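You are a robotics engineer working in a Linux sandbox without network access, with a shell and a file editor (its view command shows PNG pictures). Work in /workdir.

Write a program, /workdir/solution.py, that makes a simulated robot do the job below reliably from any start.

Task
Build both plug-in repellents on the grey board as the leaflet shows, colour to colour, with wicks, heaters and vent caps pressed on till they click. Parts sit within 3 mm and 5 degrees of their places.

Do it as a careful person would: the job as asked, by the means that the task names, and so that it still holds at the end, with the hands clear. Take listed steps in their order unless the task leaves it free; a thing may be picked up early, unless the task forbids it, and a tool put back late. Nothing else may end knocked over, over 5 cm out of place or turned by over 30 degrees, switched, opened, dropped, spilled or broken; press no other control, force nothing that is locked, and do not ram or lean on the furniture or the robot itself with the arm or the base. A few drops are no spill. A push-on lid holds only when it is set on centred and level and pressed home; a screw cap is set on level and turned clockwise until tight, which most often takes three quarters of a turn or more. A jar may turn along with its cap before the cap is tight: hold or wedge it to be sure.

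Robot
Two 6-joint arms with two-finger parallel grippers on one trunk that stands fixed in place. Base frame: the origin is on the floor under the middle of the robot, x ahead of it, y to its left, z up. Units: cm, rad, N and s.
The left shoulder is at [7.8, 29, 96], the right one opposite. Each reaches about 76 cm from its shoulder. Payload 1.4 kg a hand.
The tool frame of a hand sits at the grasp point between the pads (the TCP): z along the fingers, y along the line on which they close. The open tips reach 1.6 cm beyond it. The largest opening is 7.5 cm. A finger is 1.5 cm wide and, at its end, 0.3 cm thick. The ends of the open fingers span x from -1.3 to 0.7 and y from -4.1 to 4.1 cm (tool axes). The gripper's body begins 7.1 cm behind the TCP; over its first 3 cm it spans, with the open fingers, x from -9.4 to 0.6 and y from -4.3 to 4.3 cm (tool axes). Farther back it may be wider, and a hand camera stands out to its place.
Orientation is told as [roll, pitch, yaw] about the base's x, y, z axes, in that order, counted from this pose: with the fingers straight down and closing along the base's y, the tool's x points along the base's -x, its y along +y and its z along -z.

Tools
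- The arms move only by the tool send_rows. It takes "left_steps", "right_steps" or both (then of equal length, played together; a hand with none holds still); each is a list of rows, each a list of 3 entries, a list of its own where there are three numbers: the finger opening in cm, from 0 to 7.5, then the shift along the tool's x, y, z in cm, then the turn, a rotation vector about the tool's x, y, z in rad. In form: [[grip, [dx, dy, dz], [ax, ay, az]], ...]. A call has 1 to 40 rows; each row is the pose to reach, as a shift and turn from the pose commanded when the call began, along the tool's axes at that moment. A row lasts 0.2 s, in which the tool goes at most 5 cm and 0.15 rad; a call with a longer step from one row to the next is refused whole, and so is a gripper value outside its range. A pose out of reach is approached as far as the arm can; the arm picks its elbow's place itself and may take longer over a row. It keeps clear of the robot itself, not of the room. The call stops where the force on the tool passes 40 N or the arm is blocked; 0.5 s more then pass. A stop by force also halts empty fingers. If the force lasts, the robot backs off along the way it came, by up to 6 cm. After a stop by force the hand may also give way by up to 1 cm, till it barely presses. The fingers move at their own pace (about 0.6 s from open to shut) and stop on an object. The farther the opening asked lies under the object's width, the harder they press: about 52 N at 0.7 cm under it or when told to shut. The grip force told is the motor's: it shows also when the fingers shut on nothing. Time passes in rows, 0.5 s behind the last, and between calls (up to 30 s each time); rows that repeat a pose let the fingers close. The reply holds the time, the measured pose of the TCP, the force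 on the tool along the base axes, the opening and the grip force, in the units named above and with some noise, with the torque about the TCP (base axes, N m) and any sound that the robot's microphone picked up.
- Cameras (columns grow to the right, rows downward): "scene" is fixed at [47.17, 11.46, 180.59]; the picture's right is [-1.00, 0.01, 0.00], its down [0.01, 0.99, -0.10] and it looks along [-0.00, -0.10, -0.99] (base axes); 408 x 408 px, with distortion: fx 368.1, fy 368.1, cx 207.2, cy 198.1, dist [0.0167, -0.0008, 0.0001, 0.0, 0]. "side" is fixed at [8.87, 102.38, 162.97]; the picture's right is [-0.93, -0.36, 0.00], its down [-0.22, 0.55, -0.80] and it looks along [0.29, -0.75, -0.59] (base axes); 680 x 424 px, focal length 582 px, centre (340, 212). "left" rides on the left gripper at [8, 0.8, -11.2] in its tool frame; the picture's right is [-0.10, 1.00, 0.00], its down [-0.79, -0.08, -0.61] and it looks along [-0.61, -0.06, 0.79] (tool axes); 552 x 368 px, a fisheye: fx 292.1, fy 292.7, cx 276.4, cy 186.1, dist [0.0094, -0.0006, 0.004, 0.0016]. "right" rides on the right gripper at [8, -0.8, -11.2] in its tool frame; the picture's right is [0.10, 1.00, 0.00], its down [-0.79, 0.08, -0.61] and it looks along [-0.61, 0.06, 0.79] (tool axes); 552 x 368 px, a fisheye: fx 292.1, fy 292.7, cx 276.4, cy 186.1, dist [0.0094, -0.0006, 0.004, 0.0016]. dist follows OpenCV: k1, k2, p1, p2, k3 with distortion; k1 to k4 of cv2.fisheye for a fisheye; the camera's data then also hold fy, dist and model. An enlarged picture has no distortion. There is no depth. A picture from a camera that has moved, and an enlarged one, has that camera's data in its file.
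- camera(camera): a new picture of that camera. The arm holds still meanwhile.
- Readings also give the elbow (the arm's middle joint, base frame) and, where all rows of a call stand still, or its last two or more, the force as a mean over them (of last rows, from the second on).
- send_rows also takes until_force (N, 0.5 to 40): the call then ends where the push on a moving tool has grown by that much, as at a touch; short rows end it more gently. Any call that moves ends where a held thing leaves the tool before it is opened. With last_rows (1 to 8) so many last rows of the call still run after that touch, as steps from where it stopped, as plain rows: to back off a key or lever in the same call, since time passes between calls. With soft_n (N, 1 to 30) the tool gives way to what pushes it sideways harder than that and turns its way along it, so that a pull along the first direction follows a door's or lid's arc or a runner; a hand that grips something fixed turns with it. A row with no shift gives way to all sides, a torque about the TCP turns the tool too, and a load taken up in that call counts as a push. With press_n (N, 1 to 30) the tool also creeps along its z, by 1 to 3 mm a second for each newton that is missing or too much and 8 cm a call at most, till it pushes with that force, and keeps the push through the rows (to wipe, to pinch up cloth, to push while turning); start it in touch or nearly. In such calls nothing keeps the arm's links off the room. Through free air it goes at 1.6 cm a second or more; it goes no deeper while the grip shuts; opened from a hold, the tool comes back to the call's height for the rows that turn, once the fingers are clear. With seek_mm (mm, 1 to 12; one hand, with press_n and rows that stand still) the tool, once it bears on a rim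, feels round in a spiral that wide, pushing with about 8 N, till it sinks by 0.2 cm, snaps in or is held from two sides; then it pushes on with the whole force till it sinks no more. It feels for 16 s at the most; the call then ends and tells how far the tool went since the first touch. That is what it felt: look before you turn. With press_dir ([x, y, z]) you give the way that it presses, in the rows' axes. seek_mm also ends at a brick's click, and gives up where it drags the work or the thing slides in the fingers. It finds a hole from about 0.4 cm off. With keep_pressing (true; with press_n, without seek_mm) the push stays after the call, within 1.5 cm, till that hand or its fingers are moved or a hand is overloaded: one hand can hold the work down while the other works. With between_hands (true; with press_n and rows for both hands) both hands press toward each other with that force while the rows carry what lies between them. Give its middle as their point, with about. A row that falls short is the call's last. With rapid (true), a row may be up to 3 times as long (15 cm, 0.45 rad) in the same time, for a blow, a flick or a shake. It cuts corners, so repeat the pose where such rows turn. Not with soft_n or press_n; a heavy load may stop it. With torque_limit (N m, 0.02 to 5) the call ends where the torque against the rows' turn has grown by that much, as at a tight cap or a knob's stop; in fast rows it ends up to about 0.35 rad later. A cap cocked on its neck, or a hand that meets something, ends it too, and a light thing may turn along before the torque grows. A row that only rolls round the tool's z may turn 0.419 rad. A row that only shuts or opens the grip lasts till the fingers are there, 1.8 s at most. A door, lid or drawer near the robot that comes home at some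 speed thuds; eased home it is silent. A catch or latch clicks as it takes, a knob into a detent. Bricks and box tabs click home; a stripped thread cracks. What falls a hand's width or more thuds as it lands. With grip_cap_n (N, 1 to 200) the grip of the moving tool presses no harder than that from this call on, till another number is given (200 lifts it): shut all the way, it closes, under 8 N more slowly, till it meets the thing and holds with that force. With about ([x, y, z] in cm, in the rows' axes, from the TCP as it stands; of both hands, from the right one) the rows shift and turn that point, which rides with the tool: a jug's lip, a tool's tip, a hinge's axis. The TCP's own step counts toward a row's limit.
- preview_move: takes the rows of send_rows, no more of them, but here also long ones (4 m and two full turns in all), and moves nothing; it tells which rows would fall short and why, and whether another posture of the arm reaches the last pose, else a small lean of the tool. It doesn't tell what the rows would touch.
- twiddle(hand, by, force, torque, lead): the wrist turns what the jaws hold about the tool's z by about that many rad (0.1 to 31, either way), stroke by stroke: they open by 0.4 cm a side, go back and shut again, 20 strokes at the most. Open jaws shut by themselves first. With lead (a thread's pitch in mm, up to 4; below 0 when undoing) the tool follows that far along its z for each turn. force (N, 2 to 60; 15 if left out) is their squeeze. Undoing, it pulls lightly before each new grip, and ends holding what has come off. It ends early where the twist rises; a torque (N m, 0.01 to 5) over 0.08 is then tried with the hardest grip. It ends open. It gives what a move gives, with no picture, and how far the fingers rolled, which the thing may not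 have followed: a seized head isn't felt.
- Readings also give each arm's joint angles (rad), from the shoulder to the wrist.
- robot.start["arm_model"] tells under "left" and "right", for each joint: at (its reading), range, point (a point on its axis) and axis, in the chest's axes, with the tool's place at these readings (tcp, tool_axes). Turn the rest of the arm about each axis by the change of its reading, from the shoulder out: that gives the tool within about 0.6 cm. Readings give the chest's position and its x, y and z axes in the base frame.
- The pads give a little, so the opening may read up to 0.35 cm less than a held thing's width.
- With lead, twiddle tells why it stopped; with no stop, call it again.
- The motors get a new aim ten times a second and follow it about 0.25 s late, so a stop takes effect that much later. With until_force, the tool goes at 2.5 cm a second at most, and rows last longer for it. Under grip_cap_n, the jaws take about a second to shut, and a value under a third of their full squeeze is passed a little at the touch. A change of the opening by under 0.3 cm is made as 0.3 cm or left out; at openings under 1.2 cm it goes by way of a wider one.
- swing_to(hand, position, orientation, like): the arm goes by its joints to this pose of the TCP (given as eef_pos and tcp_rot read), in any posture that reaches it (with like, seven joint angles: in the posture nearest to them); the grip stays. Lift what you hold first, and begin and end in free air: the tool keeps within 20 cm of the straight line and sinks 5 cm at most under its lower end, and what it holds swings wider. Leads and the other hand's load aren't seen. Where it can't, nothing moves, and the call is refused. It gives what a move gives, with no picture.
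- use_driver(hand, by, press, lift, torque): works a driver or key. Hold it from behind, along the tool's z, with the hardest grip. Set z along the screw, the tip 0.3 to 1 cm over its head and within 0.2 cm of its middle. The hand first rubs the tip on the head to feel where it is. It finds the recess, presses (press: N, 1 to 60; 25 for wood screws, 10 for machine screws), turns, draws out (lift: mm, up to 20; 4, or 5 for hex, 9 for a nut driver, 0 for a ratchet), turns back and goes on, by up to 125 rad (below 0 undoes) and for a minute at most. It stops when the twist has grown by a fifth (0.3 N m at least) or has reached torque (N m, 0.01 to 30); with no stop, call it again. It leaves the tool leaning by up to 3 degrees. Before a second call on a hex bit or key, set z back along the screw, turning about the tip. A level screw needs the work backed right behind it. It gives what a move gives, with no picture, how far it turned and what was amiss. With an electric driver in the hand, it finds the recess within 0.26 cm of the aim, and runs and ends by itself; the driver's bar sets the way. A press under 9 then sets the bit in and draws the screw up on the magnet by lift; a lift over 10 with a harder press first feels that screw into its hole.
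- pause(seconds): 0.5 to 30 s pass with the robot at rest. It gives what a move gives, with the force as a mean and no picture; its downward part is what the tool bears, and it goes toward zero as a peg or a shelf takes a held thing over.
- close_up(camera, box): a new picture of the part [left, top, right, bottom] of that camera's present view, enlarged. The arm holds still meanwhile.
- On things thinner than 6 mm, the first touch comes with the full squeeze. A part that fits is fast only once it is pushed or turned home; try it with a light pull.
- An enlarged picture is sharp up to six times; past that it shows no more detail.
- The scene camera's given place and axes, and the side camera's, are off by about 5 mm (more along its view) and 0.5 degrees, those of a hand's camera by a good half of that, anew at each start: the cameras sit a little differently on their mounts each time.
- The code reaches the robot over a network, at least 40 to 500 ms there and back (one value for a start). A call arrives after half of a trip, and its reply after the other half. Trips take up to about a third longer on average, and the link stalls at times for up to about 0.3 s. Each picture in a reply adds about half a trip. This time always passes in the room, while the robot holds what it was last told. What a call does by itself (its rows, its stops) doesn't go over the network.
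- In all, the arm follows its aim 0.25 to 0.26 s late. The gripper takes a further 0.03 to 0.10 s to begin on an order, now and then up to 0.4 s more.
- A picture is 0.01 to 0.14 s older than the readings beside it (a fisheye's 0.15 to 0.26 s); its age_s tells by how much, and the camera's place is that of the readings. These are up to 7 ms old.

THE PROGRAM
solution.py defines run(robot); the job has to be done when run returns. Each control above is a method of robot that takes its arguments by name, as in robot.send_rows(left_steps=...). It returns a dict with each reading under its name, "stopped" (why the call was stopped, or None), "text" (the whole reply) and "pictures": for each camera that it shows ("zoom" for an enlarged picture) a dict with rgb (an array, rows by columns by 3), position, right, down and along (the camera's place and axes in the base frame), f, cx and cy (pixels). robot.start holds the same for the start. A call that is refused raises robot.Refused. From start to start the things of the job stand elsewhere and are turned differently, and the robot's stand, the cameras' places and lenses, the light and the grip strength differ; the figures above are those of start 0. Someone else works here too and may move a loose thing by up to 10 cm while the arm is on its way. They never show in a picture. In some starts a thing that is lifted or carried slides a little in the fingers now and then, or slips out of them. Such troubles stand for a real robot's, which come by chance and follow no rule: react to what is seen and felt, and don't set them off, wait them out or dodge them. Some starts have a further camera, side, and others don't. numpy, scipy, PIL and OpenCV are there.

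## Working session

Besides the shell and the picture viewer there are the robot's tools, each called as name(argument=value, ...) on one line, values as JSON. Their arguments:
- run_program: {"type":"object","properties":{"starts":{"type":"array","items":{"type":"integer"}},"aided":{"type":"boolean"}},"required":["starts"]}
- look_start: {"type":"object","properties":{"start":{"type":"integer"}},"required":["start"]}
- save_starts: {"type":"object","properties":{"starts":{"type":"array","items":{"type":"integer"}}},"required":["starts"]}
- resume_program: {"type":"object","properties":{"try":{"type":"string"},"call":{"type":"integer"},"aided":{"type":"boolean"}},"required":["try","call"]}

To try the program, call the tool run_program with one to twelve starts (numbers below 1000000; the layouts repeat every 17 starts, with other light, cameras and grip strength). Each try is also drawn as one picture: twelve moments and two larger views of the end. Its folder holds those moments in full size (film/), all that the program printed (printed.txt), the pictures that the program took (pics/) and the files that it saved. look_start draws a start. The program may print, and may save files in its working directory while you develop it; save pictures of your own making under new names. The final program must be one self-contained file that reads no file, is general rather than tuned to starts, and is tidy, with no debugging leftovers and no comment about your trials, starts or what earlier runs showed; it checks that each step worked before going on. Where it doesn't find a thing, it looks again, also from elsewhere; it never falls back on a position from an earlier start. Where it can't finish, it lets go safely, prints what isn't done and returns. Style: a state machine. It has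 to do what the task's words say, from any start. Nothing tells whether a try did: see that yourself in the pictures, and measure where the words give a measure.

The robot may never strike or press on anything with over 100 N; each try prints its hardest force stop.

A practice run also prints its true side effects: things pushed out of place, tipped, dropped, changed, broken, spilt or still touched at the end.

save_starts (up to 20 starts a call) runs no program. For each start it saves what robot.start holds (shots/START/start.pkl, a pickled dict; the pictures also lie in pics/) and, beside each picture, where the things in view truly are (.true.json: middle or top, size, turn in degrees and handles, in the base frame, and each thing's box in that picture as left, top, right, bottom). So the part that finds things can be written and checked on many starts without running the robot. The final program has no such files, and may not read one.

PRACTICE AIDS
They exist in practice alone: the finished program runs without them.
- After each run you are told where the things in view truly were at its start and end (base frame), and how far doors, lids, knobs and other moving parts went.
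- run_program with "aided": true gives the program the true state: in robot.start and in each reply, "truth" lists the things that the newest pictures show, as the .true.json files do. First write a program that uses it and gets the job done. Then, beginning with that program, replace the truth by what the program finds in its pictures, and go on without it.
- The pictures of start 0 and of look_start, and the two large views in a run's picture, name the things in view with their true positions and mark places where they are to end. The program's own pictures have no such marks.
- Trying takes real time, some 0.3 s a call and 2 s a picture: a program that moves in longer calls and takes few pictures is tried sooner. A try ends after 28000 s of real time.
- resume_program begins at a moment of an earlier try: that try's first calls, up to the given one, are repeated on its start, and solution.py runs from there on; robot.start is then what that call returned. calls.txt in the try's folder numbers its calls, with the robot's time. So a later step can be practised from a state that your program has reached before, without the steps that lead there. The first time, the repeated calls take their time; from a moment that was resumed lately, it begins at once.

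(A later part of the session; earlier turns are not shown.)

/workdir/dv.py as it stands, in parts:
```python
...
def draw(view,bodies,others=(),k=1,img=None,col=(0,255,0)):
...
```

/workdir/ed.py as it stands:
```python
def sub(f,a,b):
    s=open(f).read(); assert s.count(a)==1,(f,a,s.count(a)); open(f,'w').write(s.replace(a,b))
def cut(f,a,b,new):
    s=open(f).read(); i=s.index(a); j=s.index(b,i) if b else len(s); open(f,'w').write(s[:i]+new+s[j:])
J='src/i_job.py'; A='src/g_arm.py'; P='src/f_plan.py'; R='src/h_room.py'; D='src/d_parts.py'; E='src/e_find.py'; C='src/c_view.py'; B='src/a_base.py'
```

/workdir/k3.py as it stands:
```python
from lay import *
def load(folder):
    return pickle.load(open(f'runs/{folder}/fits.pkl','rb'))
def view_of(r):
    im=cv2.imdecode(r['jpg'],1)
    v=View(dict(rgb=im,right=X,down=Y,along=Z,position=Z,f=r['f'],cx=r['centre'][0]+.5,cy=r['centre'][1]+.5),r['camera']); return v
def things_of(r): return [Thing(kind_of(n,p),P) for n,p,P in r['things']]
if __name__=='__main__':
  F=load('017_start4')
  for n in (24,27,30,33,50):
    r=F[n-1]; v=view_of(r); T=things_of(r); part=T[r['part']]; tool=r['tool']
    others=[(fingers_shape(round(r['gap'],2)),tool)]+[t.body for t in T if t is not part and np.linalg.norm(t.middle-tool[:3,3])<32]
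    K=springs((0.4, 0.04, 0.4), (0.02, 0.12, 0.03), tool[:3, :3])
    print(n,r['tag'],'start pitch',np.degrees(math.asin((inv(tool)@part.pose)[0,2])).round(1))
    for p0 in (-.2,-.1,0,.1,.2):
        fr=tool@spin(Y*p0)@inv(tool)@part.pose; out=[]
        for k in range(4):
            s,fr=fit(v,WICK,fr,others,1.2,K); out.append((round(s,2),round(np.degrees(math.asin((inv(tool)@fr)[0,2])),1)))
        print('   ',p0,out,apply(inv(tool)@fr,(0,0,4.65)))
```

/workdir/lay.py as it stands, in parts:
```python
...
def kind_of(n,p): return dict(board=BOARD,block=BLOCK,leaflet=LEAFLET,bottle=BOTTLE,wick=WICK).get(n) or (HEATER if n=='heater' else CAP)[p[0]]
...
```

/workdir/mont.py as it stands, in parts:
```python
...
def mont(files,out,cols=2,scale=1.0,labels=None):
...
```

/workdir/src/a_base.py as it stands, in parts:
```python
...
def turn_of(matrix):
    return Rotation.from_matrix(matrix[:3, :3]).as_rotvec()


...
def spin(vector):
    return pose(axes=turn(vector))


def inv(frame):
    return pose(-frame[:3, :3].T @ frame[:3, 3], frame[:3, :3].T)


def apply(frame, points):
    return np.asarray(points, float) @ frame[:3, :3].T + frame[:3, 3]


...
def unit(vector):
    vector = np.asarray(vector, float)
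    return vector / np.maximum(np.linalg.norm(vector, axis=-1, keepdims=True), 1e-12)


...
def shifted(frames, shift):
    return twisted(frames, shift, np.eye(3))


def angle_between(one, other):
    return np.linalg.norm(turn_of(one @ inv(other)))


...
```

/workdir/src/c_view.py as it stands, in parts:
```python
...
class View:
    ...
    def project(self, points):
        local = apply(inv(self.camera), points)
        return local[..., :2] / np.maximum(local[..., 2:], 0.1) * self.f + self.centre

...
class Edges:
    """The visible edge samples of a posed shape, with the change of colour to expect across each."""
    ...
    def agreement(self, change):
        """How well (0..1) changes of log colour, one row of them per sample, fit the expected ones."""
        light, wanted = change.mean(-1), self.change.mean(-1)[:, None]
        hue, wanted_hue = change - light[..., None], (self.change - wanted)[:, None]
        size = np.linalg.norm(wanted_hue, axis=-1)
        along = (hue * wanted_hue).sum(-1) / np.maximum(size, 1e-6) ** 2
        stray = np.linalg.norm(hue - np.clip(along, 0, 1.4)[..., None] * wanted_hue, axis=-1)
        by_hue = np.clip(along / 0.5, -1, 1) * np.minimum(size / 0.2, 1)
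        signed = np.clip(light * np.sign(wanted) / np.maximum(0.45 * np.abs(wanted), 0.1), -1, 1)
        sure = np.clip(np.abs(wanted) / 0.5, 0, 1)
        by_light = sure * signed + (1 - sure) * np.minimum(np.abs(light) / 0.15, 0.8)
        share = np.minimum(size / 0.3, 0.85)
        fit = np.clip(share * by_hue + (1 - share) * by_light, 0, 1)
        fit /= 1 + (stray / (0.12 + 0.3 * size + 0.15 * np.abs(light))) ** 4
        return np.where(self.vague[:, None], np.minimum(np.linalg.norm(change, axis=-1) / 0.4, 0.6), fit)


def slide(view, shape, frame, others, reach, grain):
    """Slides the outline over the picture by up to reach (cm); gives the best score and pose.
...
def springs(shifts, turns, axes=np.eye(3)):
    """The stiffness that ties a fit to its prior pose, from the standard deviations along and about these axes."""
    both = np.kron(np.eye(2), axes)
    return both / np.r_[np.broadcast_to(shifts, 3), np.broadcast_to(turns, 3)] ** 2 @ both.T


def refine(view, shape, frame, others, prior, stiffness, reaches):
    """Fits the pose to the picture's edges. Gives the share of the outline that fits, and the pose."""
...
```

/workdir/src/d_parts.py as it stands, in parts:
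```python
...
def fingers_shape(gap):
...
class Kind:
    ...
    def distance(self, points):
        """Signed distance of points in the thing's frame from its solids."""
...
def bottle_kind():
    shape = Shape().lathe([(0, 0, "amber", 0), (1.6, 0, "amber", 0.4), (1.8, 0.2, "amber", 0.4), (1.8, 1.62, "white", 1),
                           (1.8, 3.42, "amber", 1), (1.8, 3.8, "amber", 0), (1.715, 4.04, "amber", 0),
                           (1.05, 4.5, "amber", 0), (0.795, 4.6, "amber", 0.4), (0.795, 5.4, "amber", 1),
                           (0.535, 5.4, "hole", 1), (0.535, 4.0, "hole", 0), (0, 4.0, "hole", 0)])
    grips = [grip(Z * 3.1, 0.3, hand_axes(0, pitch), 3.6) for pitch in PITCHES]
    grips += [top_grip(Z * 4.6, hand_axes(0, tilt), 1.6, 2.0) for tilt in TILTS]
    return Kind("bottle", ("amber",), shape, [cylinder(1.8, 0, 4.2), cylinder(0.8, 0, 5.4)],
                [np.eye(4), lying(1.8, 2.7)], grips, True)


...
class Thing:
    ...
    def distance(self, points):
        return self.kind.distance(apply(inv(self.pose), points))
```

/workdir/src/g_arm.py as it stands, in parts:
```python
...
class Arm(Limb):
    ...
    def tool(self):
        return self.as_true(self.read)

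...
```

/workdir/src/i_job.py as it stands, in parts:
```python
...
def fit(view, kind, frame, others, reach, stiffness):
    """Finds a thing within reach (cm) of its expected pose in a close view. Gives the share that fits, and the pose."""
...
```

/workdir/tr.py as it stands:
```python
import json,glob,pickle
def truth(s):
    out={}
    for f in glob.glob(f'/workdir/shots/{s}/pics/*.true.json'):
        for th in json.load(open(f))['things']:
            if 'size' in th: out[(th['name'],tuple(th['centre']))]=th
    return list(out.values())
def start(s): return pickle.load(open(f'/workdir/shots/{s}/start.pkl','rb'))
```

View /tmp/m.png

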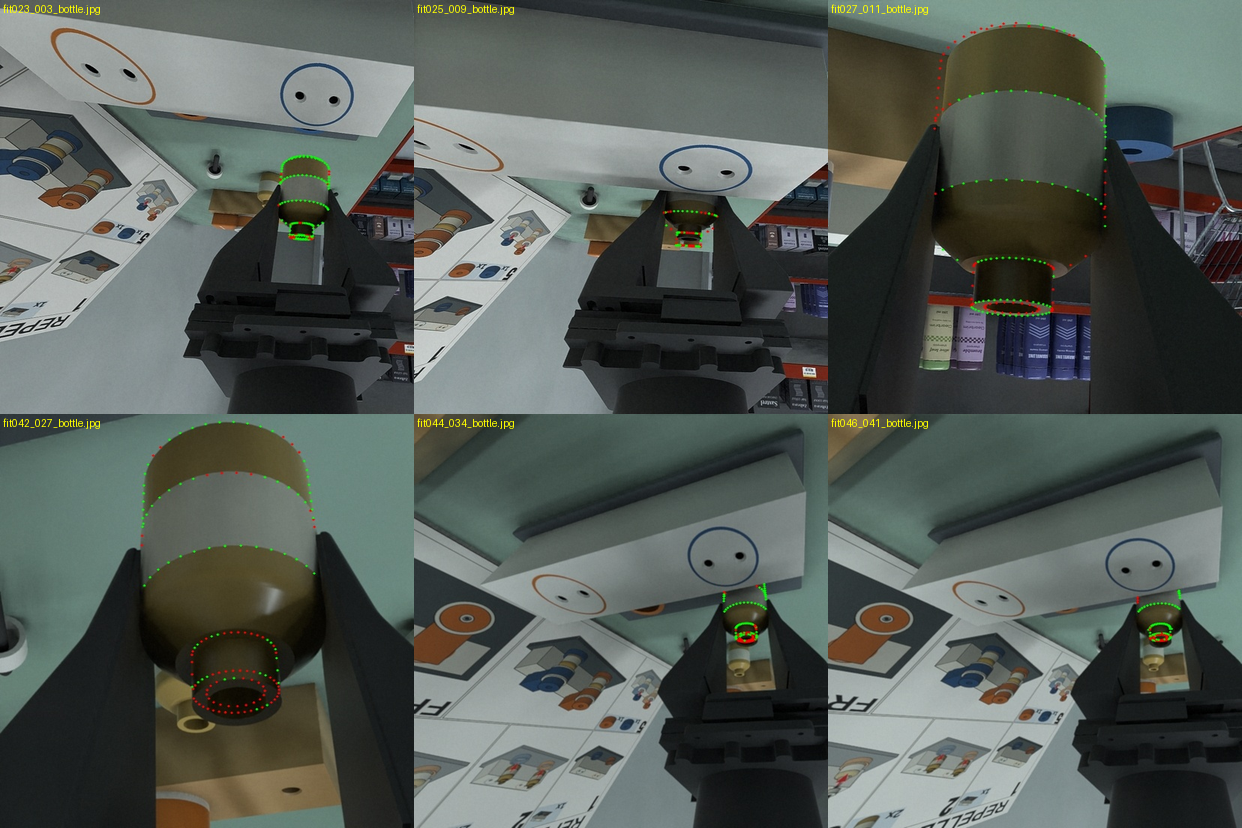

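```bash
cd /workdir && cat lay.py | head -40; cat dv.py | head -30; cat mont.py; ls runs; ls runs/*/fits.pkl
```

```text
from dv import *
def make():
    out={}
    for s in range(17):
        k=[0,1,36,3,4,5,6,7,8,9,10,45,12,13,14,15,16][s]
        T=from_truth(tr.truth(k)); T=[t for t in T if t.kind is not BLOCK]
        T+=[Thing(BLOCK,t.pose@inv(HEATER_ON_BLOCK)) for t in T if t.kind.name=='heater']
        if not any(t.kind is LEAFLET for t in T):
            P=Paints(View(tr.start(k)['pictures']['scene'])); T.append(Thing(LEAFLET,P.search(LEAFLET,LEAFLET.rests,[t for t in T if t.kind is BOARD])[0][1]))
        for t in T:
            if t.kind is WICK:
                sc=np.zeros(4)
                for j in range(s,1100,17):
                    if os.path.exists(f'shots/{j}'):
                        for c in ('scene','side'):
                            if c in tr.start(j)['pictures']:
                                P=Paints(View(tr.start(j)['pictures'][c])); sc+=[max(P.match(WICK,[turned_about(t.pose,WICK.middle,a*np.pi/2)],2.0,[o for o in T if o is not t])[0]-0.4,0) for a in range(4)]
                print('   wick',t.middle,sc)
                if sc.argmax()%2 and sc.max()>0.2: t.pose=turned_about(t.pose,WICK.middle,sc.argmax()*np.pi/2); print('   TURNED')
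        spots=grid(*[np.arange(low, high, 2.5) for low, high in WORK_AREA.T]).reshape(-1,2); ok=np.zeros(len(spots),bool)
        for j in range(s,1100,17):
            if os.path.exists(f'shots/{j}'):
                for c in ('scene','side'):
                    if c in tr.start(j)['pictures']: ok|=Paints(View(tr.start(j)['pictures'][c])).bare(spots,5.5)
        out[s]=([(t.kind.name,t.kind.paints,t.pose) for t in T],spots[ok]); print(s,len(T),ok.sum())
    pickle.dump(out,open('v/layouts.pkl','wb'))
def kind_of(n,p): return dict(board=BOARD,block=BLOCK,leaflet=LEAFLET,bottle=BOTTLE,wick=WICK).get(n) or (HEATER if n=='heater' else CAP)[p[0]]
def layout(s):
    T,spots=pickle.load(open('v/layouts.pkl','rb'))[s]
    class R: start=tr.start(s)
    room=Room(R); room.things+=[Thing(kind_of(n,p),P) for n,p,P in T]; room.spots=spots
    return room
if __name__=='__main__': make()
import sys,pickle,time,glob,os
for f in sorted(glob.glob('/workdir/src/*.py')): exec(compile(open(f).read(),f,'exec'))
from mont import mont
def note(*a): pass
def keep(*a): pass
import tr
np.set_printoptions(precision=3,suppress=True,linewidth=170)
def draw(view,bodies,others=(),k=1,img=None,col=(0,255,0)):
    im=np.ascontiguousarray(view.rgb.clip(0,255).astype(np.uint8)) if img is None else img
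    if img is None and k!=1: im=cv2.resize(im,None,fx=k,fy=k,interpolation=cv2.INTER_CUBIC)
    for s,T in bodies:
        e=Edges(view,s,T,others)
        if not len(e): continue
        o,f=find_edges(view,e,3)
        for p,oo,ff in zip(e.pixels,o,f):
            c=col if (abs(oo)<1.5 and ff>0.3) else (255,0,0)
            cv2.circle(im,tuple((((p+0.5)*k-0.5)*16).astype(int)),14,c,-1,cv2.LINE_AA,4)
    return im
def yawp(x,y,z,deg): return pose((x,y,z),turn(Z*np.radians(deg)))
def from_truth(ths):
    out=[]
    for t in ths:
        n=t['name']; x,y,z=t['centre']; P=yawp(x,y,74,t.get('yaw',0)); c='orange' if 'orange' in n else 'blue'
        if n=='repellent board': out.append(Thing(BOARD,P))
        elif n=='parts block': out.append(Thing(BLOCK,P))
        elif n=='refill bottle': out.append(Thing(BOTTLE,P))
        elif n=='wick plug': out.append(Thing(WICK,P@spin(Z*np.pi)@WICK.rests[0]))
        elif 'heater' in n: out.append(Thing(HEATER[c],P@pose((0,-2.2,4.7))))
        elif 'vent cap' in n: out.append(Thing(CAP[c],P))
        elif n=='leaflet' and y>-40: out.append(Thing(LEAFLET,P@pose((0,-9.65,0))@LEAFLET.rests[0]))
import sys
from PIL import Image, ImageDraw
def mont(files,out,cols=2,scale=1.0,labels=None):
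    ims=[Image.open(f).convert('RGB') if isinstance(f,str) else Image.fromarray(f) for f in files]
    ims=[i.resize((int(i.width*scale),int(i.height*scale)),Image.LANCZOS) for i in ims]
    w=max(i.width for i in ims);h=max(i.height for i in ims)
    rows=(len(ims)+cols-1)//cols
    M=Image.new('RGB',(w*cols,h*rows))
    d=ImageDraw.Draw(M)
    for k,i in enumerate(ims):
        M.paste(i,((k%cols)*w,(k//cols)*h))
        l=labels[k] if labels else (files[k].split('/')[-1] if isinstance(files[k],str) else str(k))
        d.text(((k%cols)*w+3,(k//cols)*h+3),l,fill=(255,255,0))
    M.save(out)
if __name__=='__main__':
    mont(sys.argv[4:],sys.argv[1],int(sys.argv[2]),float(sys.argv[3]))
002_start0
003_start10
004_start0
006_start1
006_start18
006_start35
007_start1
008_start1
008_start18
009_start102
009_start103
009_start104
009_start109
009_start110
009_start112
010_start1
010_start2
011_start2
012_start1
013_start1
013_start18
013_start35
013_start52
014_start2
015_start2
016_start4
016_start6
017_start4
017_start6
018_start4
018_start6
019_start17
019_start25
runs/010_start1/fits.pkl
runs/010_start2/fits.pkl
runs/016_start4/fits.pkl
runs/016_start6/fits.pkl
runs/017_start4/fits.pkl
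runs/017_start6/fits.pkl
runs/019_start17/fits.pkl
runs/019_start25/fits.pkl
```

```bash
cd /workdir && cat > k9.py <<'EOF'
from k3 import *
import hashlib
def held_cases(folders):
    out=[]
    for fo in folders:
        F=load(fo); seen=set()
        for r in F:
            if r.get('part') is None: continue
            n,p,P=r['things'][r['part']]
            if n!=r['tag']: continue
            h=hashlib.md5(r['jpg'].tobytes()).hexdigest()
            if h in seen: continue
            k=kind_of(n,p); d=np.linalg.norm(apply(P,k.middle)-r['tool'][:3,3])
            widths={g.width for g in k.grips}
            if d<4.2 and any(-0.5<r['gap']-w<0.1 for w in widths) and k.distance(apply(inv(P)@r['tool'],[(0,0,0.8)]))[0]<0.3:
                seen.add(h); out.append((fo,r))
    return out
def setup(r):
    v=view_of(r); T=things_of(r); part=T[r['part']]; tool=r['tool']
    others=[(fingers_shape(round(r['gap'],2)),tool)]+[t.body for t in T if t is not part and np.linalg.norm(t.middle-tool[:3,3])<32]
    return v,part,tool,others
def delta(tool,a,b,kind):
    return np.r_[((apply(b,kind.middle)-apply(a,kind.middle))@tool[:3,:3]), np.degrees(turn_of(b@inv(a))@tool[:3,:3])]
if __name__=='__main__':
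    C=held_cases(['016_start4','016_start6','017_start4','017_start6','019_start17','019_start25'])
    pickle.dump(C,open('v/held.pkl','wb'))
    for fo,r in C: print(fo,r['n'],r['tag'],round(r['gap'],2),round(r['f']))
EOF
python3 k9.py | awk '{print $3}' | sort | uniq -c
```

```text
     27 bottle
     23 cap
     21 heater
     19 wick
```

```bash
cd /workdir && python3 - <<'EOF'
from ed import *
sub(D,'''(0.535, 5.4, "hole", 1), (0.535, 4.0, "hole", 0), (0, 4.0, "hole", 0)])''','''(0.535, 5.4, "amber", 1), (0.535, 4.0, "amber", 0), (0, 4.0, "amber", 0)])''')
sub(C,'''        fit /= 1 + (stray / (0.12 + 0.3 * size + 0.15 * np.abs(light))) ** 4''','''        fit /= 1 + (stray / (0.12 + 0.15 * self.plain[:, None] + 0.3 * size + 0.15 * np.abs(light))) ** 4''')
EOF
cat > k10.py <<'EOF'
from k9 import *
C=pickle.load(open('v/held.pkl','rb'))
name=sys.argv[1]; ims=[]; labs=[]
for fo,r in C:
    if r['tag']!=name or (len(sys.argv)>2 and fo not in sys.argv[2:]): continue
    v,part,tool,others=setup(r); kind=part.kind; t0=time.time()
    K=springs((0.4, 0.04, 0.4), (0.02, 0.12, 0.03), tool[:3, :3]); res=[]
    for p0 in (0,-.12,.12,-.25,.25,-.4,.4):
        fr=tool@spin(Y*p0)@inv(tool)@part.pose
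        for k in range(4):
            b=fr; s,fr=fit(v,kind,fr,others,1.2,K)
            if angle_between(b,fr)<0.01: break
        d=delta(tool,part.pose,fr,kind)
        if not any(abs(d[4]-o[1][4])<1.5 and np.linalg.norm((d-o[1])[:3])<0.12 and o[0]>=s-0.02 for o in res): res.append((s,d,fr))
    res.sort(key=lambda x:-x[0])
    print(fo,r['n'],len(Edges(v,kind.shape,part.pose,others)),f'{time.time()-t0:.1f}s',' | '.join(f'{s:.2f} x{d[0]:.2f} z{d[2]:.2f} p{d[4]:.1f}' for s,d,_ in res[:4]))
    im=draw(v,[(kind.shape,res[0][2])],others); c=v.project(apply(res[0][2],kind.middle)); R=int(1.3*kind.radius*v.f/np.linalg.norm(part.middle-v.camera[:3,3]))
    im=cv2.warpAffine(im,np.array([[150/R,0,150-150/R*c[0]],[0,150/R,150-150/R*c[1]]]),(300,300)); ims.append(im); labs.append(f'{fo} {r["n"]} {res[0][0]:.2f}')
mont(ims,'/tmp/m.png',5,1.0,labs)
EOF
python3 k10.py bottle
```

```text
016_start4 3 165 4.4s 0.58 x-0.05 z-0.14 p-0.5 | 0.56 x-0.17 z0.11 p0.8
016_start6 4 157 3.9s 0.63 x-0.03 z-0.03 p-0.2 | 0.61 x-0.23 z0.37 p0.8
017_start4 3 165 4.6s 0.59 x-0.20 z0.21 p0.4 | 0.57 x-0.07 z-0.05 p-0.6 | 0.30 x-0.20 z-0.07 p-20.3
017_start4 5 163 4.1s 0.57 x0.03 z-0.04 p-0.0
017_start4 10 165 5.1s 0.57 x-0.09 z0.06 p-0.0
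017_start4 12 165 4.6s 0.62 x-0.12 z0.10 p-0.3 | 0.31 x-0.20 z-0.06 p-22.3
017_start4 14 165 4.3s 0.61 x-0.12 z0.07 p-0.5 | 0.29 x-0.26 z0.02 p-21.6 | 0.25 x0.18 z0.35 p19.7
017_start4 16 165 4.3s 0.60 x-0.09 z0.05 p-0.3 | 0.28 x-0.26 z0.02 p-21.2
017_start4 18 165 4.8s 0.62 x-0.12 z0.08 p-0.5 | 0.59 x-0.09 z0.05 p-0.3
017_start6 4 157 3.8s 0.62 x-0.20 z0.33 p1.0
017_start6 6 152 2.0s 0.69 x-0.01 z0.02 p0.1 | 0.31 x-0.84 z0.43 p-18.7
017_start6 11 171 1.4s 0.64 x-0.14 z0.27 p1.3 | 0.64 x-0.04 z0.05 p-0.0
017_start6 13 169 3.6s 0.62 x-0.09 z0.18 p0.9 | 0.60 x-0.00 z-0.04 p-0.7
017_start6 15 170 3.0s 0.62 x0.02 z-0.06 p-0.5 | 0.29 x0.25 z-0.23 p-22.6
019_start17 3 154 1.7s 0.80 x-0.01 z-0.03 p0.0 | 0.77 x-0.01 z-0.03 p0.0
019_start17 6 118 2.2s 0.81 x0.09 z-0.31 p-1.8 | 0.39 x0.04 z-0.30 p21.1
019_start17 9 117 1.8s 0.82 x0.05 z-0.03 p1.2 | 0.49 x-0.55 z-0.12 p-22.7
019_start17 15 164 1.9s 0.72 x-0.10 z0.14 p0.4
019_start17 18 110 2.8s 0.67 x-0.09 z0.02 p-2.0 | 0.67 x0.10 z0.25 p8.7 | 0.58 x0.05 z0.24 p11.0
019_start17 21 107 2.3s 0.76 x-0.06 z-0.04 p-2.3 | 0.58 x0.18 z0.14 p12.3
019_start25 3 164 2.1s 0.84 x-0.25 z0.22 p-0.5 | 0.81 x-0.23 z0.20 p-0.5 | 0.41 x-0.55 z0.36 p-24.8
019_start25 5 103 5.0s 0.66 x0.22 z-0.03 p6.5 | 0.61 x-0.60 z-0.02 p-15.8 | 0.59 x0.10 z0.22 p7.1 | 0.58 x0.22 z0.10 p8.5
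019_start25 10 139 1.6s 0.75 x0.29 z0.26 p-8.8 | 0.24 x0.51 z0.14 p17.1
019_start25 14 150 4.4s 0.64 x-0.38 z1.06 p-0.2 | 0.61 x-0.09 z0.42 p-2.3 | 0.55 x0.06 z0.11 p-3.8 | 0.54 x-0.03 z0.29 p-3.0
019_start25 23 150 3.9s 0.48 x-0.02 z0.32 p-2.8 | 0.19 x0.27 z0.09 p22.5
019_start25 29 122 2.4s 0.66 x0.25 z-0.63 p-2.2 | 0.62 x0.00 z0.03 p1.2 | 0.41 x-0.56 z-0.36 p-23.0 | 0.39 x0.08 z-0.54 p24.0
019_start25 36 112 4.8s 0.62 x-0.16 z-0.61 p-14.2 | 0.61 x0.08 z-0.82 p-11.8 | 0.59 x0.14 z0.17 p6.9 | 0.56 x0.03 z0.19 p4.2
```

View /tmp/m.png

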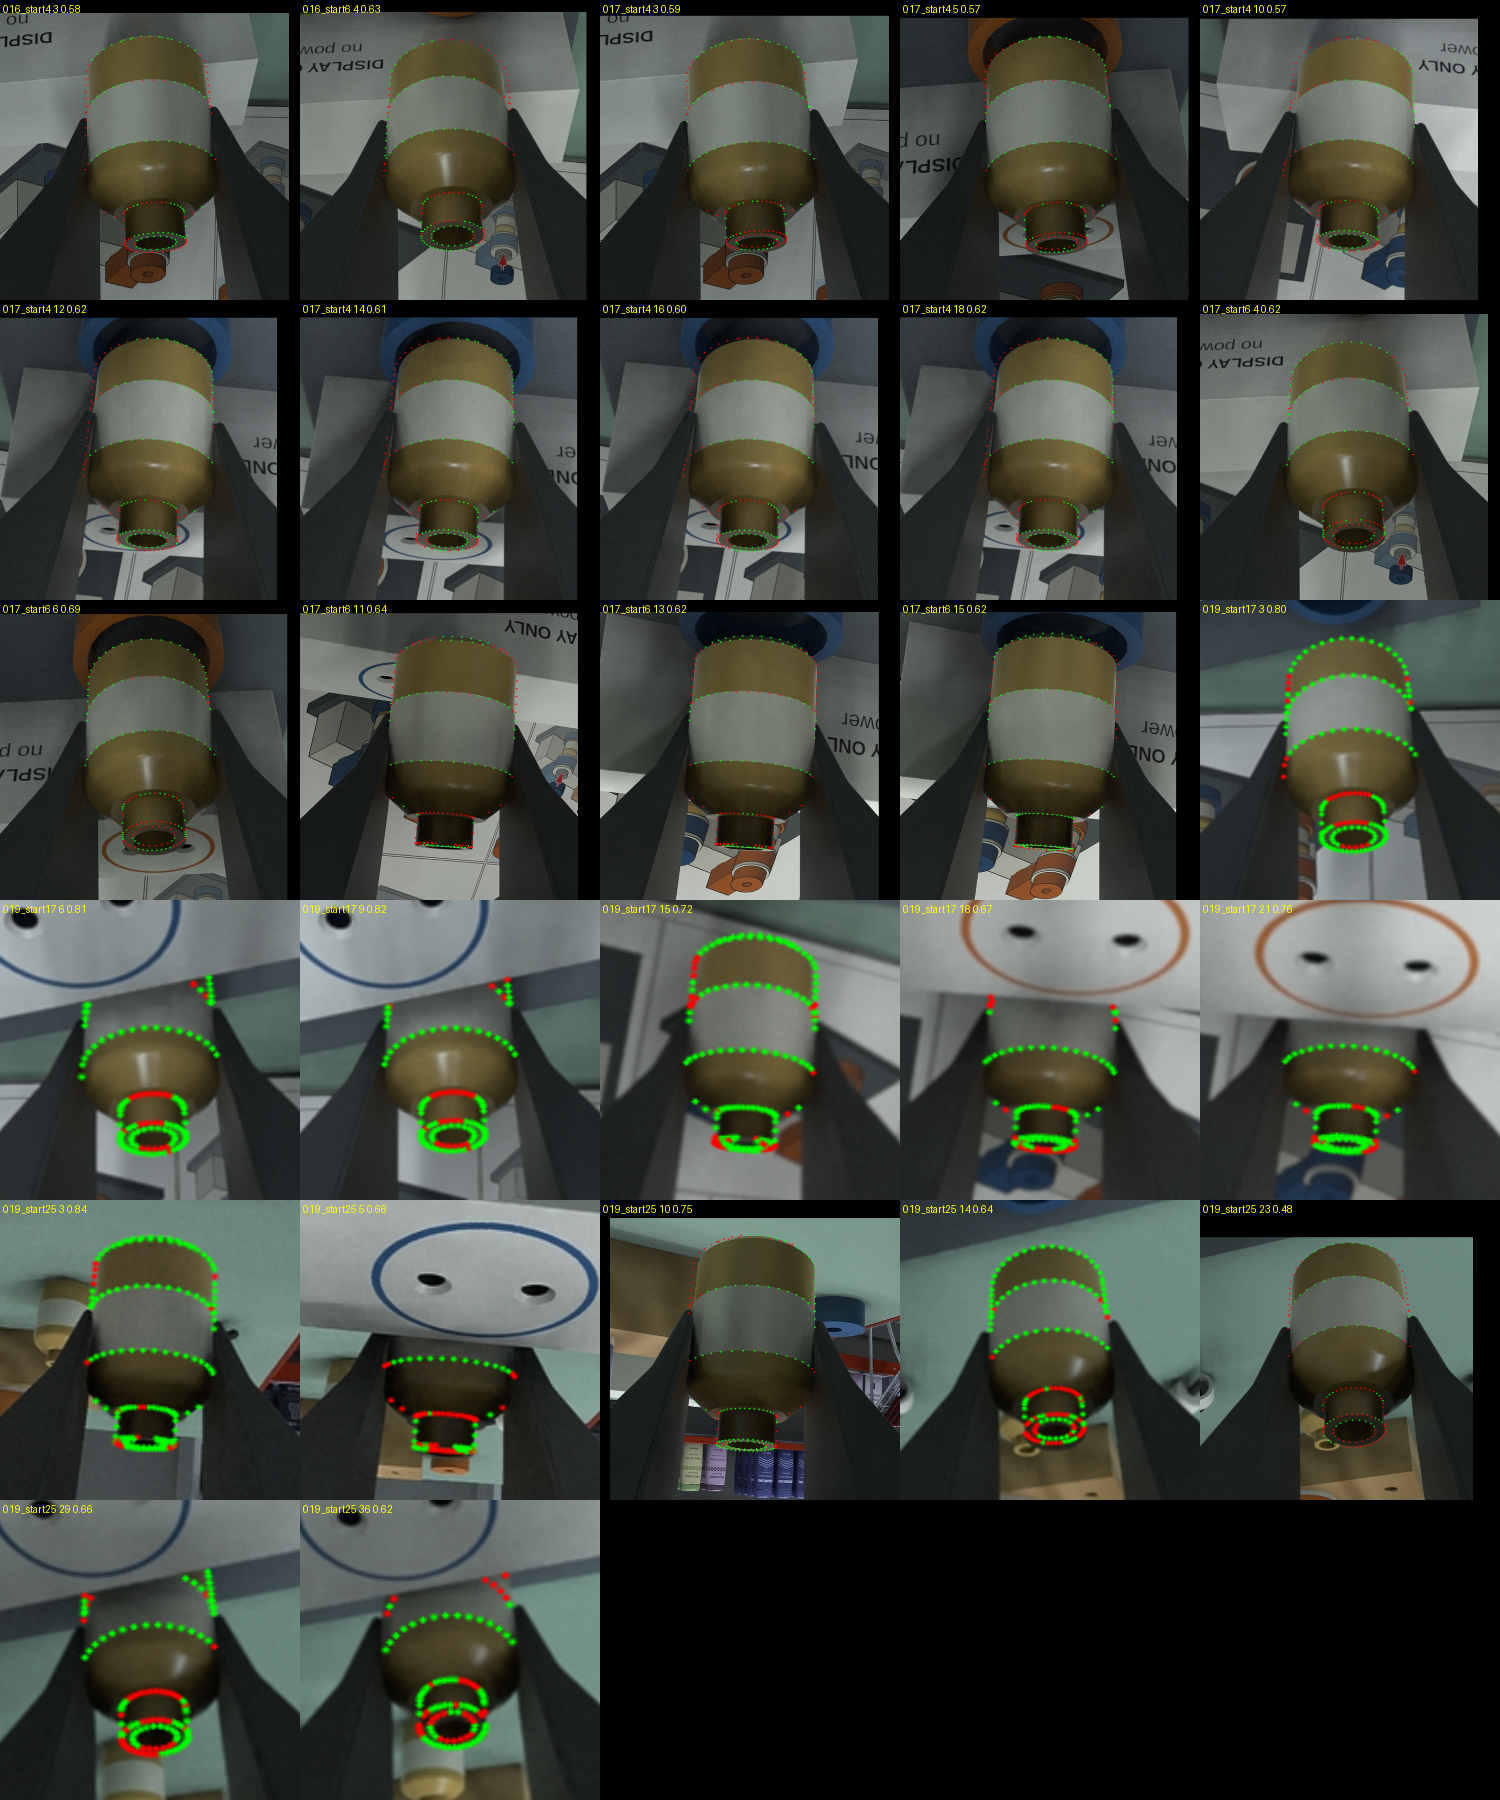

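```bash
cd /workdir && cat > k11.py <<'EOF'
from k9 import *
C=pickle.load(open('v/held.pkl','rb'))
sel=[('016_start4',3),('017_start6',4),('017_start4',12),('019_start25',23),('019_start25',14),('017_start6',11)]
ims=[];labs=[]
for fo,r in C:
    if (fo,r['n']) not in sel: continue
    v,part,tool,others=setup(r); kind=part.kind; t0=time.time()
    K=springs((0.6, 0.15, 0.6), (0.02, 0.12, 0.03), tool[:3, :3]); res=[]
    ray=unit(part.middle-v.camera[:3,3])
    for dep in np.arange(-1.2,1.21,0.2):
        st=shifted(part.pose,dep*ray); sc,st=slide(v,kind.shape,st,others,0.6,0.06)
        s,fr=refine(v,kind.shape,st,others,st,K,(0.15,0.1,0.06,0.04,0.04))
        d=delta(tool,part.pose,fr,kind); res.append((s,d,fr)); print(f'   {dep:.1f} slide {sc:.2f} share {s:.2f} depth {d[:3]@tool[:3,:3].T@ray:.2f}',d.round(2))
    res.sort(key=lambda x:-x[0]); print(fo,r['n'],f'{time.time()-t0:.1f}s')
    im=draw(v,[(kind.shape,res[0][2])],others); c=v.project(apply(res[0][2],kind.middle)); R=int(1.15*kind.radius*v.f/np.linalg.norm(part.middle-v.camera[:3,3]))
    im=cv2.warpAffine(im,np.array([[300/R,0,230-300/R*c[0]],[0,300/R,300-300/R*c[1]]]),(460,600)); ims.append(im); labs.append(f'{fo} {r["n"]} {res[0][0]:.2f}')
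mont(ims,'/tmp/m.png',3,1.0,labs)
EOF
python3 k11.py
```

```text
   -1.2 slide 0.29 share 0.33 depth -1.26 [ 0.46  0.06 -1.21  0.11 -6.23 -0.04]
   -1.0 slide 0.31 share 0.34 depth -0.74 [ 0.25 -0.05 -0.73  1.31 -3.27 -0.53]
   -0.8 slide 0.35 share 0.44 depth -0.50 [ 0.14 -0.04 -0.51  1.03 -2.14 -0.3 ]
   -0.6 slide 0.37 share 0.51 depth -0.18 [ 0.    0.04 -0.22 -0.36 -0.61  0.12]
   -0.4 slide 0.44 share 0.57 depth -0.16 [-0.01 -0.02 -0.21  0.35 -0.64 -0.28]
   -0.2 slide 0.51 share 0.57 depth -0.16 [-0.01 -0.03 -0.2   0.37 -0.57 -0.31]
   -0.0 slide 0.56 share 0.55 depth 0.19 [-0.17 -0.02  0.11  0.08  0.74 -0.05]
   0.2 slide 0.59 share 0.57 depth 0.20 [-0.18 -0.02  0.12  0.1   0.76 -0.09]
   0.4 slide 0.58 share 0.56 depth 0.20 [-0.18 -0.02  0.12  0.1   0.74 -0.09]
   0.6 slide 0.50 share 0.54 depth 0.31 [-0.22 -0.03  0.22  0.15  1.41 -0.16]
   0.8 slide 0.48 share 0.52 depth 0.69 [-0.39 -0.03  0.57 -0.06  3.32  0.07]
   1.0 slide 0.46 share 0.41 depth 0.83 [-0.43 -0.05  0.71 -0.27  2.33  0.31]
   1.2 slide 0.46 share 0.40 depth 1.13 [-0.56 -0.05  0.99 -0.79  2.66  0.92]
016_start4 3 1.1s
   -1.2 slide 0.28 share 0.24 depth -1.22 [ 0.92 -0.19 -0.84  0.97  3.91 -0.23]
   -1.0 slide 0.30 share 0.25 depth -0.92 [ 0.71 -0.14 -0.62  0.29  2.65  0.22]
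   -0.8 slide 0.32 share 0.23 depth -0.80 [ 0.63 -0.12 -0.54  0.32  2.89  0.13]
   -0.6 slide 0.34 share 0.37 depth -0.20 [ 0.04  0.05 -0.21  0.19 -1.35 -0.03]
   -0.4 slide 0.40 share 0.42 depth -0.15 [ 0.01  0.08 -0.18  0.26 -1.69 -0.42]
   -0.2 slide 0.46 share 0.58 depth 0.12 [-0.11  0.1   0.07  0.06 -0.41 -0.23]
   -0.0 slide 0.54 share 0.62 depth 0.19 [-0.14  0.15  0.12 -0.13 -0.39 -0.67]
   0.2 slide 0.62 share 0.62 depth 0.19 [-0.14  0.14  0.12 -0.06 -0.39 -0.69]
   0.4 slide 0.65 share 0.58 depth 0.48 [-0.27  0.17  0.39 -0.46  0.77 -0.26]
   0.6 slide 0.62 share 0.59 depth 0.49 [-0.27  0.17  0.4  -0.47  0.79 -0.22]
   0.8 slide 0.55 share 0.61 depth 0.54 [-0.29  0.17  0.44 -0.46  0.97 -0.21]
   1.0 slide 0.47 share 0.56 depth 0.92 [-0.44  0.2   0.8  -0.29  3.2  -0.41]
   1.2 slide 0.47 share 0.44 depth 1.02 [-0.48  0.2   0.9  -0.3   1.66 -0.63]
017_start4 12 1.0s
   -1.2 slide 0.28 share 0.24 depth -1.11 [ 0.83  0.29 -0.76 -0.9   0.18 -0.44]
   -1.0 slide 0.29 share 0.31 depth -0.89 [ 0.38  0.16 -0.82 -0.82 -2.53 -0.02]
   -0.8 slide 0.36 share 0.40 depth -0.43 [ 0.17  0.1  -0.4  -0.47 -1.44 -0.19]
   -0.6 slide 0.41 share 0.40 depth -0.43 [ 0.16  0.1  -0.4  -0.47 -1.48 -0.2 ]
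   -0.4 slide 0.48 share 0.57 depth -0.06 [ 0.01  0.04 -0.07 -0.29  0.06 -0.03]
   -0.2 slide 0.53 share 0.61 depth -0.04 [-0.    0.04 -0.05 -0.33 -0.01  0.  ]
   -0.0 slide 0.56 share 0.60 depth -0.01 [-0.03  0.02 -0.03 -0.47 -0.21  0.33]
   0.2 slide 0.65 share 0.62 depth 0.38 [-0.2  -0.02  0.33  0.12  0.93 -0.09]
   0.4 slide 0.66 share 0.61 depth 0.39 [-0.2  -0.02  0.33  0.11  0.94 -0.1 ]
   0.6 slide 0.60 share 0.60 depth 0.56 [-0.27 -0.02  0.49 -0.13  1.63  0.08]
   0.8 slide 0.55 share 0.60 depth 0.60 [-0.28 -0.03  0.54 -0.19  2.23  0.13]
   1.0 slide 0.49 share 0.51 depth 0.79 [-0.34 -0.04  0.72 -0.22  3.44  0.15]
   1.2 slide 0.45 share 0.52 depth 0.85 [-0.37 -0.05  0.77 -0.25  3.61  0.17]
017_start6 4 0.9s
   -1.2 slide 0.32 share 0.28 depth -1.19 [ 0.86 -0.29 -0.84  0.97  0.96  0.24]
   -1.0 slide 0.32 share 0.26 depth -1.13 [ 0.83  0.12 -0.81 -0.64  1.   -0.28]
   -0.8 slide 0.33 share 0.30 depth -1.08 [ 0.78 -0.28 -0.76  0.84  0.9   0.41]
   -0.6 slide 0.35 share 0.64 depth 0.05 [-0.03  0.02  0.04 -0.55  0.11  0.07]
   -0.4 slide 0.42 share 0.64 depth 0.05 [-0.03  0.02  0.04 -0.54  0.09  0.08]
   -0.2 slide 0.49 share 0.66 depth 0.07 [-0.05 -0.05  0.05  0.46 -0.1   0.07]
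   -0.0 slide 0.54 share 0.66 depth 0.07 [-0.05 -0.05  0.05  0.3  -0.17 -0.07]
   0.2 slide 0.60 share 0.65 depth 0.06 [-0.04  0.02  0.05 -0.22  0.03  0.43]
   0.4 slide 0.65 share 0.64 depth 0.31 [-0.14 -0.01  0.27 -0.06  1.33  0.17]
   0.6 slide 0.63 share 0.65 depth 0.31 [-0.14 -0.01  0.28 -0.04  1.34  0.17]
   0.8 slide 0.54 share 0.63 depth 0.31 [-0.15 -0.01  0.28  0.1   1.33  0.29]
   1.0 slide 0.51 share 0.51 depth 0.45 [-0.24  0.    0.38  0.1   0.78  0.26]
   1.2 slide 0.46 share 0.49 depth 0.53 [-0.3  -0.    0.45  0.19  0.46  0.11]
017_start6 11 1.0s
   -1.2 slide 0.24 share 0.30 depth -0.91 [ 0.56 -0.16 -0.72  1.06  0.64  0.2 ]
   -1.0 slide 0.25 share 0.30 depth -0.87 [ 0.54 -0.16 -0.69  1.01  0.7   0.2 ]
   -0.8 slide 0.26 share 0.31 depth -0.62 [ 0.44 -0.15 -0.46  0.78  3.05  0.06]
   -0.6 slide 0.28 share 0.52 depth -0.03 [ 0.11 -0.05  0.04  0.73 -3.59  0.05]
   -0.4 slide 0.30 share 0.53 depth -0.02 [ 0.1  -0.05  0.05  0.65 -3.64  0.07]
   -0.2 slide 0.32 share 0.53 depth 0.01 [ 0.08 -0.03  0.07  0.28 -3.74  0.04]
   -0.0 slide 0.35 share 0.53 depth 0.17 [ 0.02 -0.03  0.22  0.36 -3.1  -0.02]
   0.2 slide 0.38 share 0.59 depth 0.40 [-0.09  0.03  0.43 -0.46 -2.26  0.22]
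   0.4 slide 0.40 share 0.59 depth 0.41 [-0.09  0.03  0.44 -0.49 -2.18  0.24]
   0.6 slide 0.45 share 0.59 depth 0.43 [-0.1   0.03  0.45 -0.52 -2.1   0.24]
   0.8 slide 0.49 share 0.64 depth 1.08 [-0.37 -0.01  1.05 -0.03 -0.22 -0.06]
   1.0 slide 0.51 share 0.64 depth 1.10 [-0.38 -0.01  1.07 -0.05 -0.11 -0.06]
   1.2 slide 0.53 share 0.65 depth 1.12 [-0.39 -0.01  1.09 -0.04 -0.04 -0.07]
019_start25 14 1.0s
   -1.2 slide 0.23 share 0.19 depth -1.14 [ 0.71 -0.2  -0.9   0.88  2.74  0.68]
   -1.0 slide 0.25 share 0.22 depth -0.93 [ 0.58 -0.15 -0.74  1.1   0.57  0.15]
   -0.8 slide 0.26 share 0.23 depth -0.74 [ 0.5  -0.15 -0.56  0.83  0.82  0.32]
   -0.6 slide 0.28 share 0.24 depth -0.60 [ 0.41 -0.12 -0.46  0.89 -2.98  0.24]
   -0.4 slide 0.30 share 0.37 depth -0.13 [ 0.17  0.11 -0.03 -0.74 -3.51 -0.11]
   -0.2 slide 0.32 share 0.41 depth -0.11 [ 0.17 -0.06 -0.02  1.02 -3.31 -0.17]
   -0.0 slide 0.37 share 0.40 depth -0.02 [ 0.11 -0.01  0.04 -0.01 -3.92  0.18]
   0.2 slide 0.38 share 0.49 depth 0.31 [-0.02 -0.05  0.36  0.71 -2.09 -0.27]
   0.4 slide 0.40 share 0.50 depth 0.31 [-0.02 -0.05  0.36  0.7  -2.08 -0.28]
   0.6 slide 0.47 share 0.48 depth 0.32 [-0.03 -0.05  0.37  0.7  -2.07 -0.29]
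   0.8 slide 0.53 share 0.63 depth 0.93 [-0.3  -0.01  0.93  0.14 -0.61 -0.19]
   1.0 slide 0.59 share 0.66 depth 1.14 [-0.38 -0.03  1.11 -0.19  0.12  0.07]
   1.2 slide 0.59 share 0.66 depth 1.16 [-0.39 -0.03  1.13 -0.16  0.17  0.04]
019_start25 23 1.1s
```

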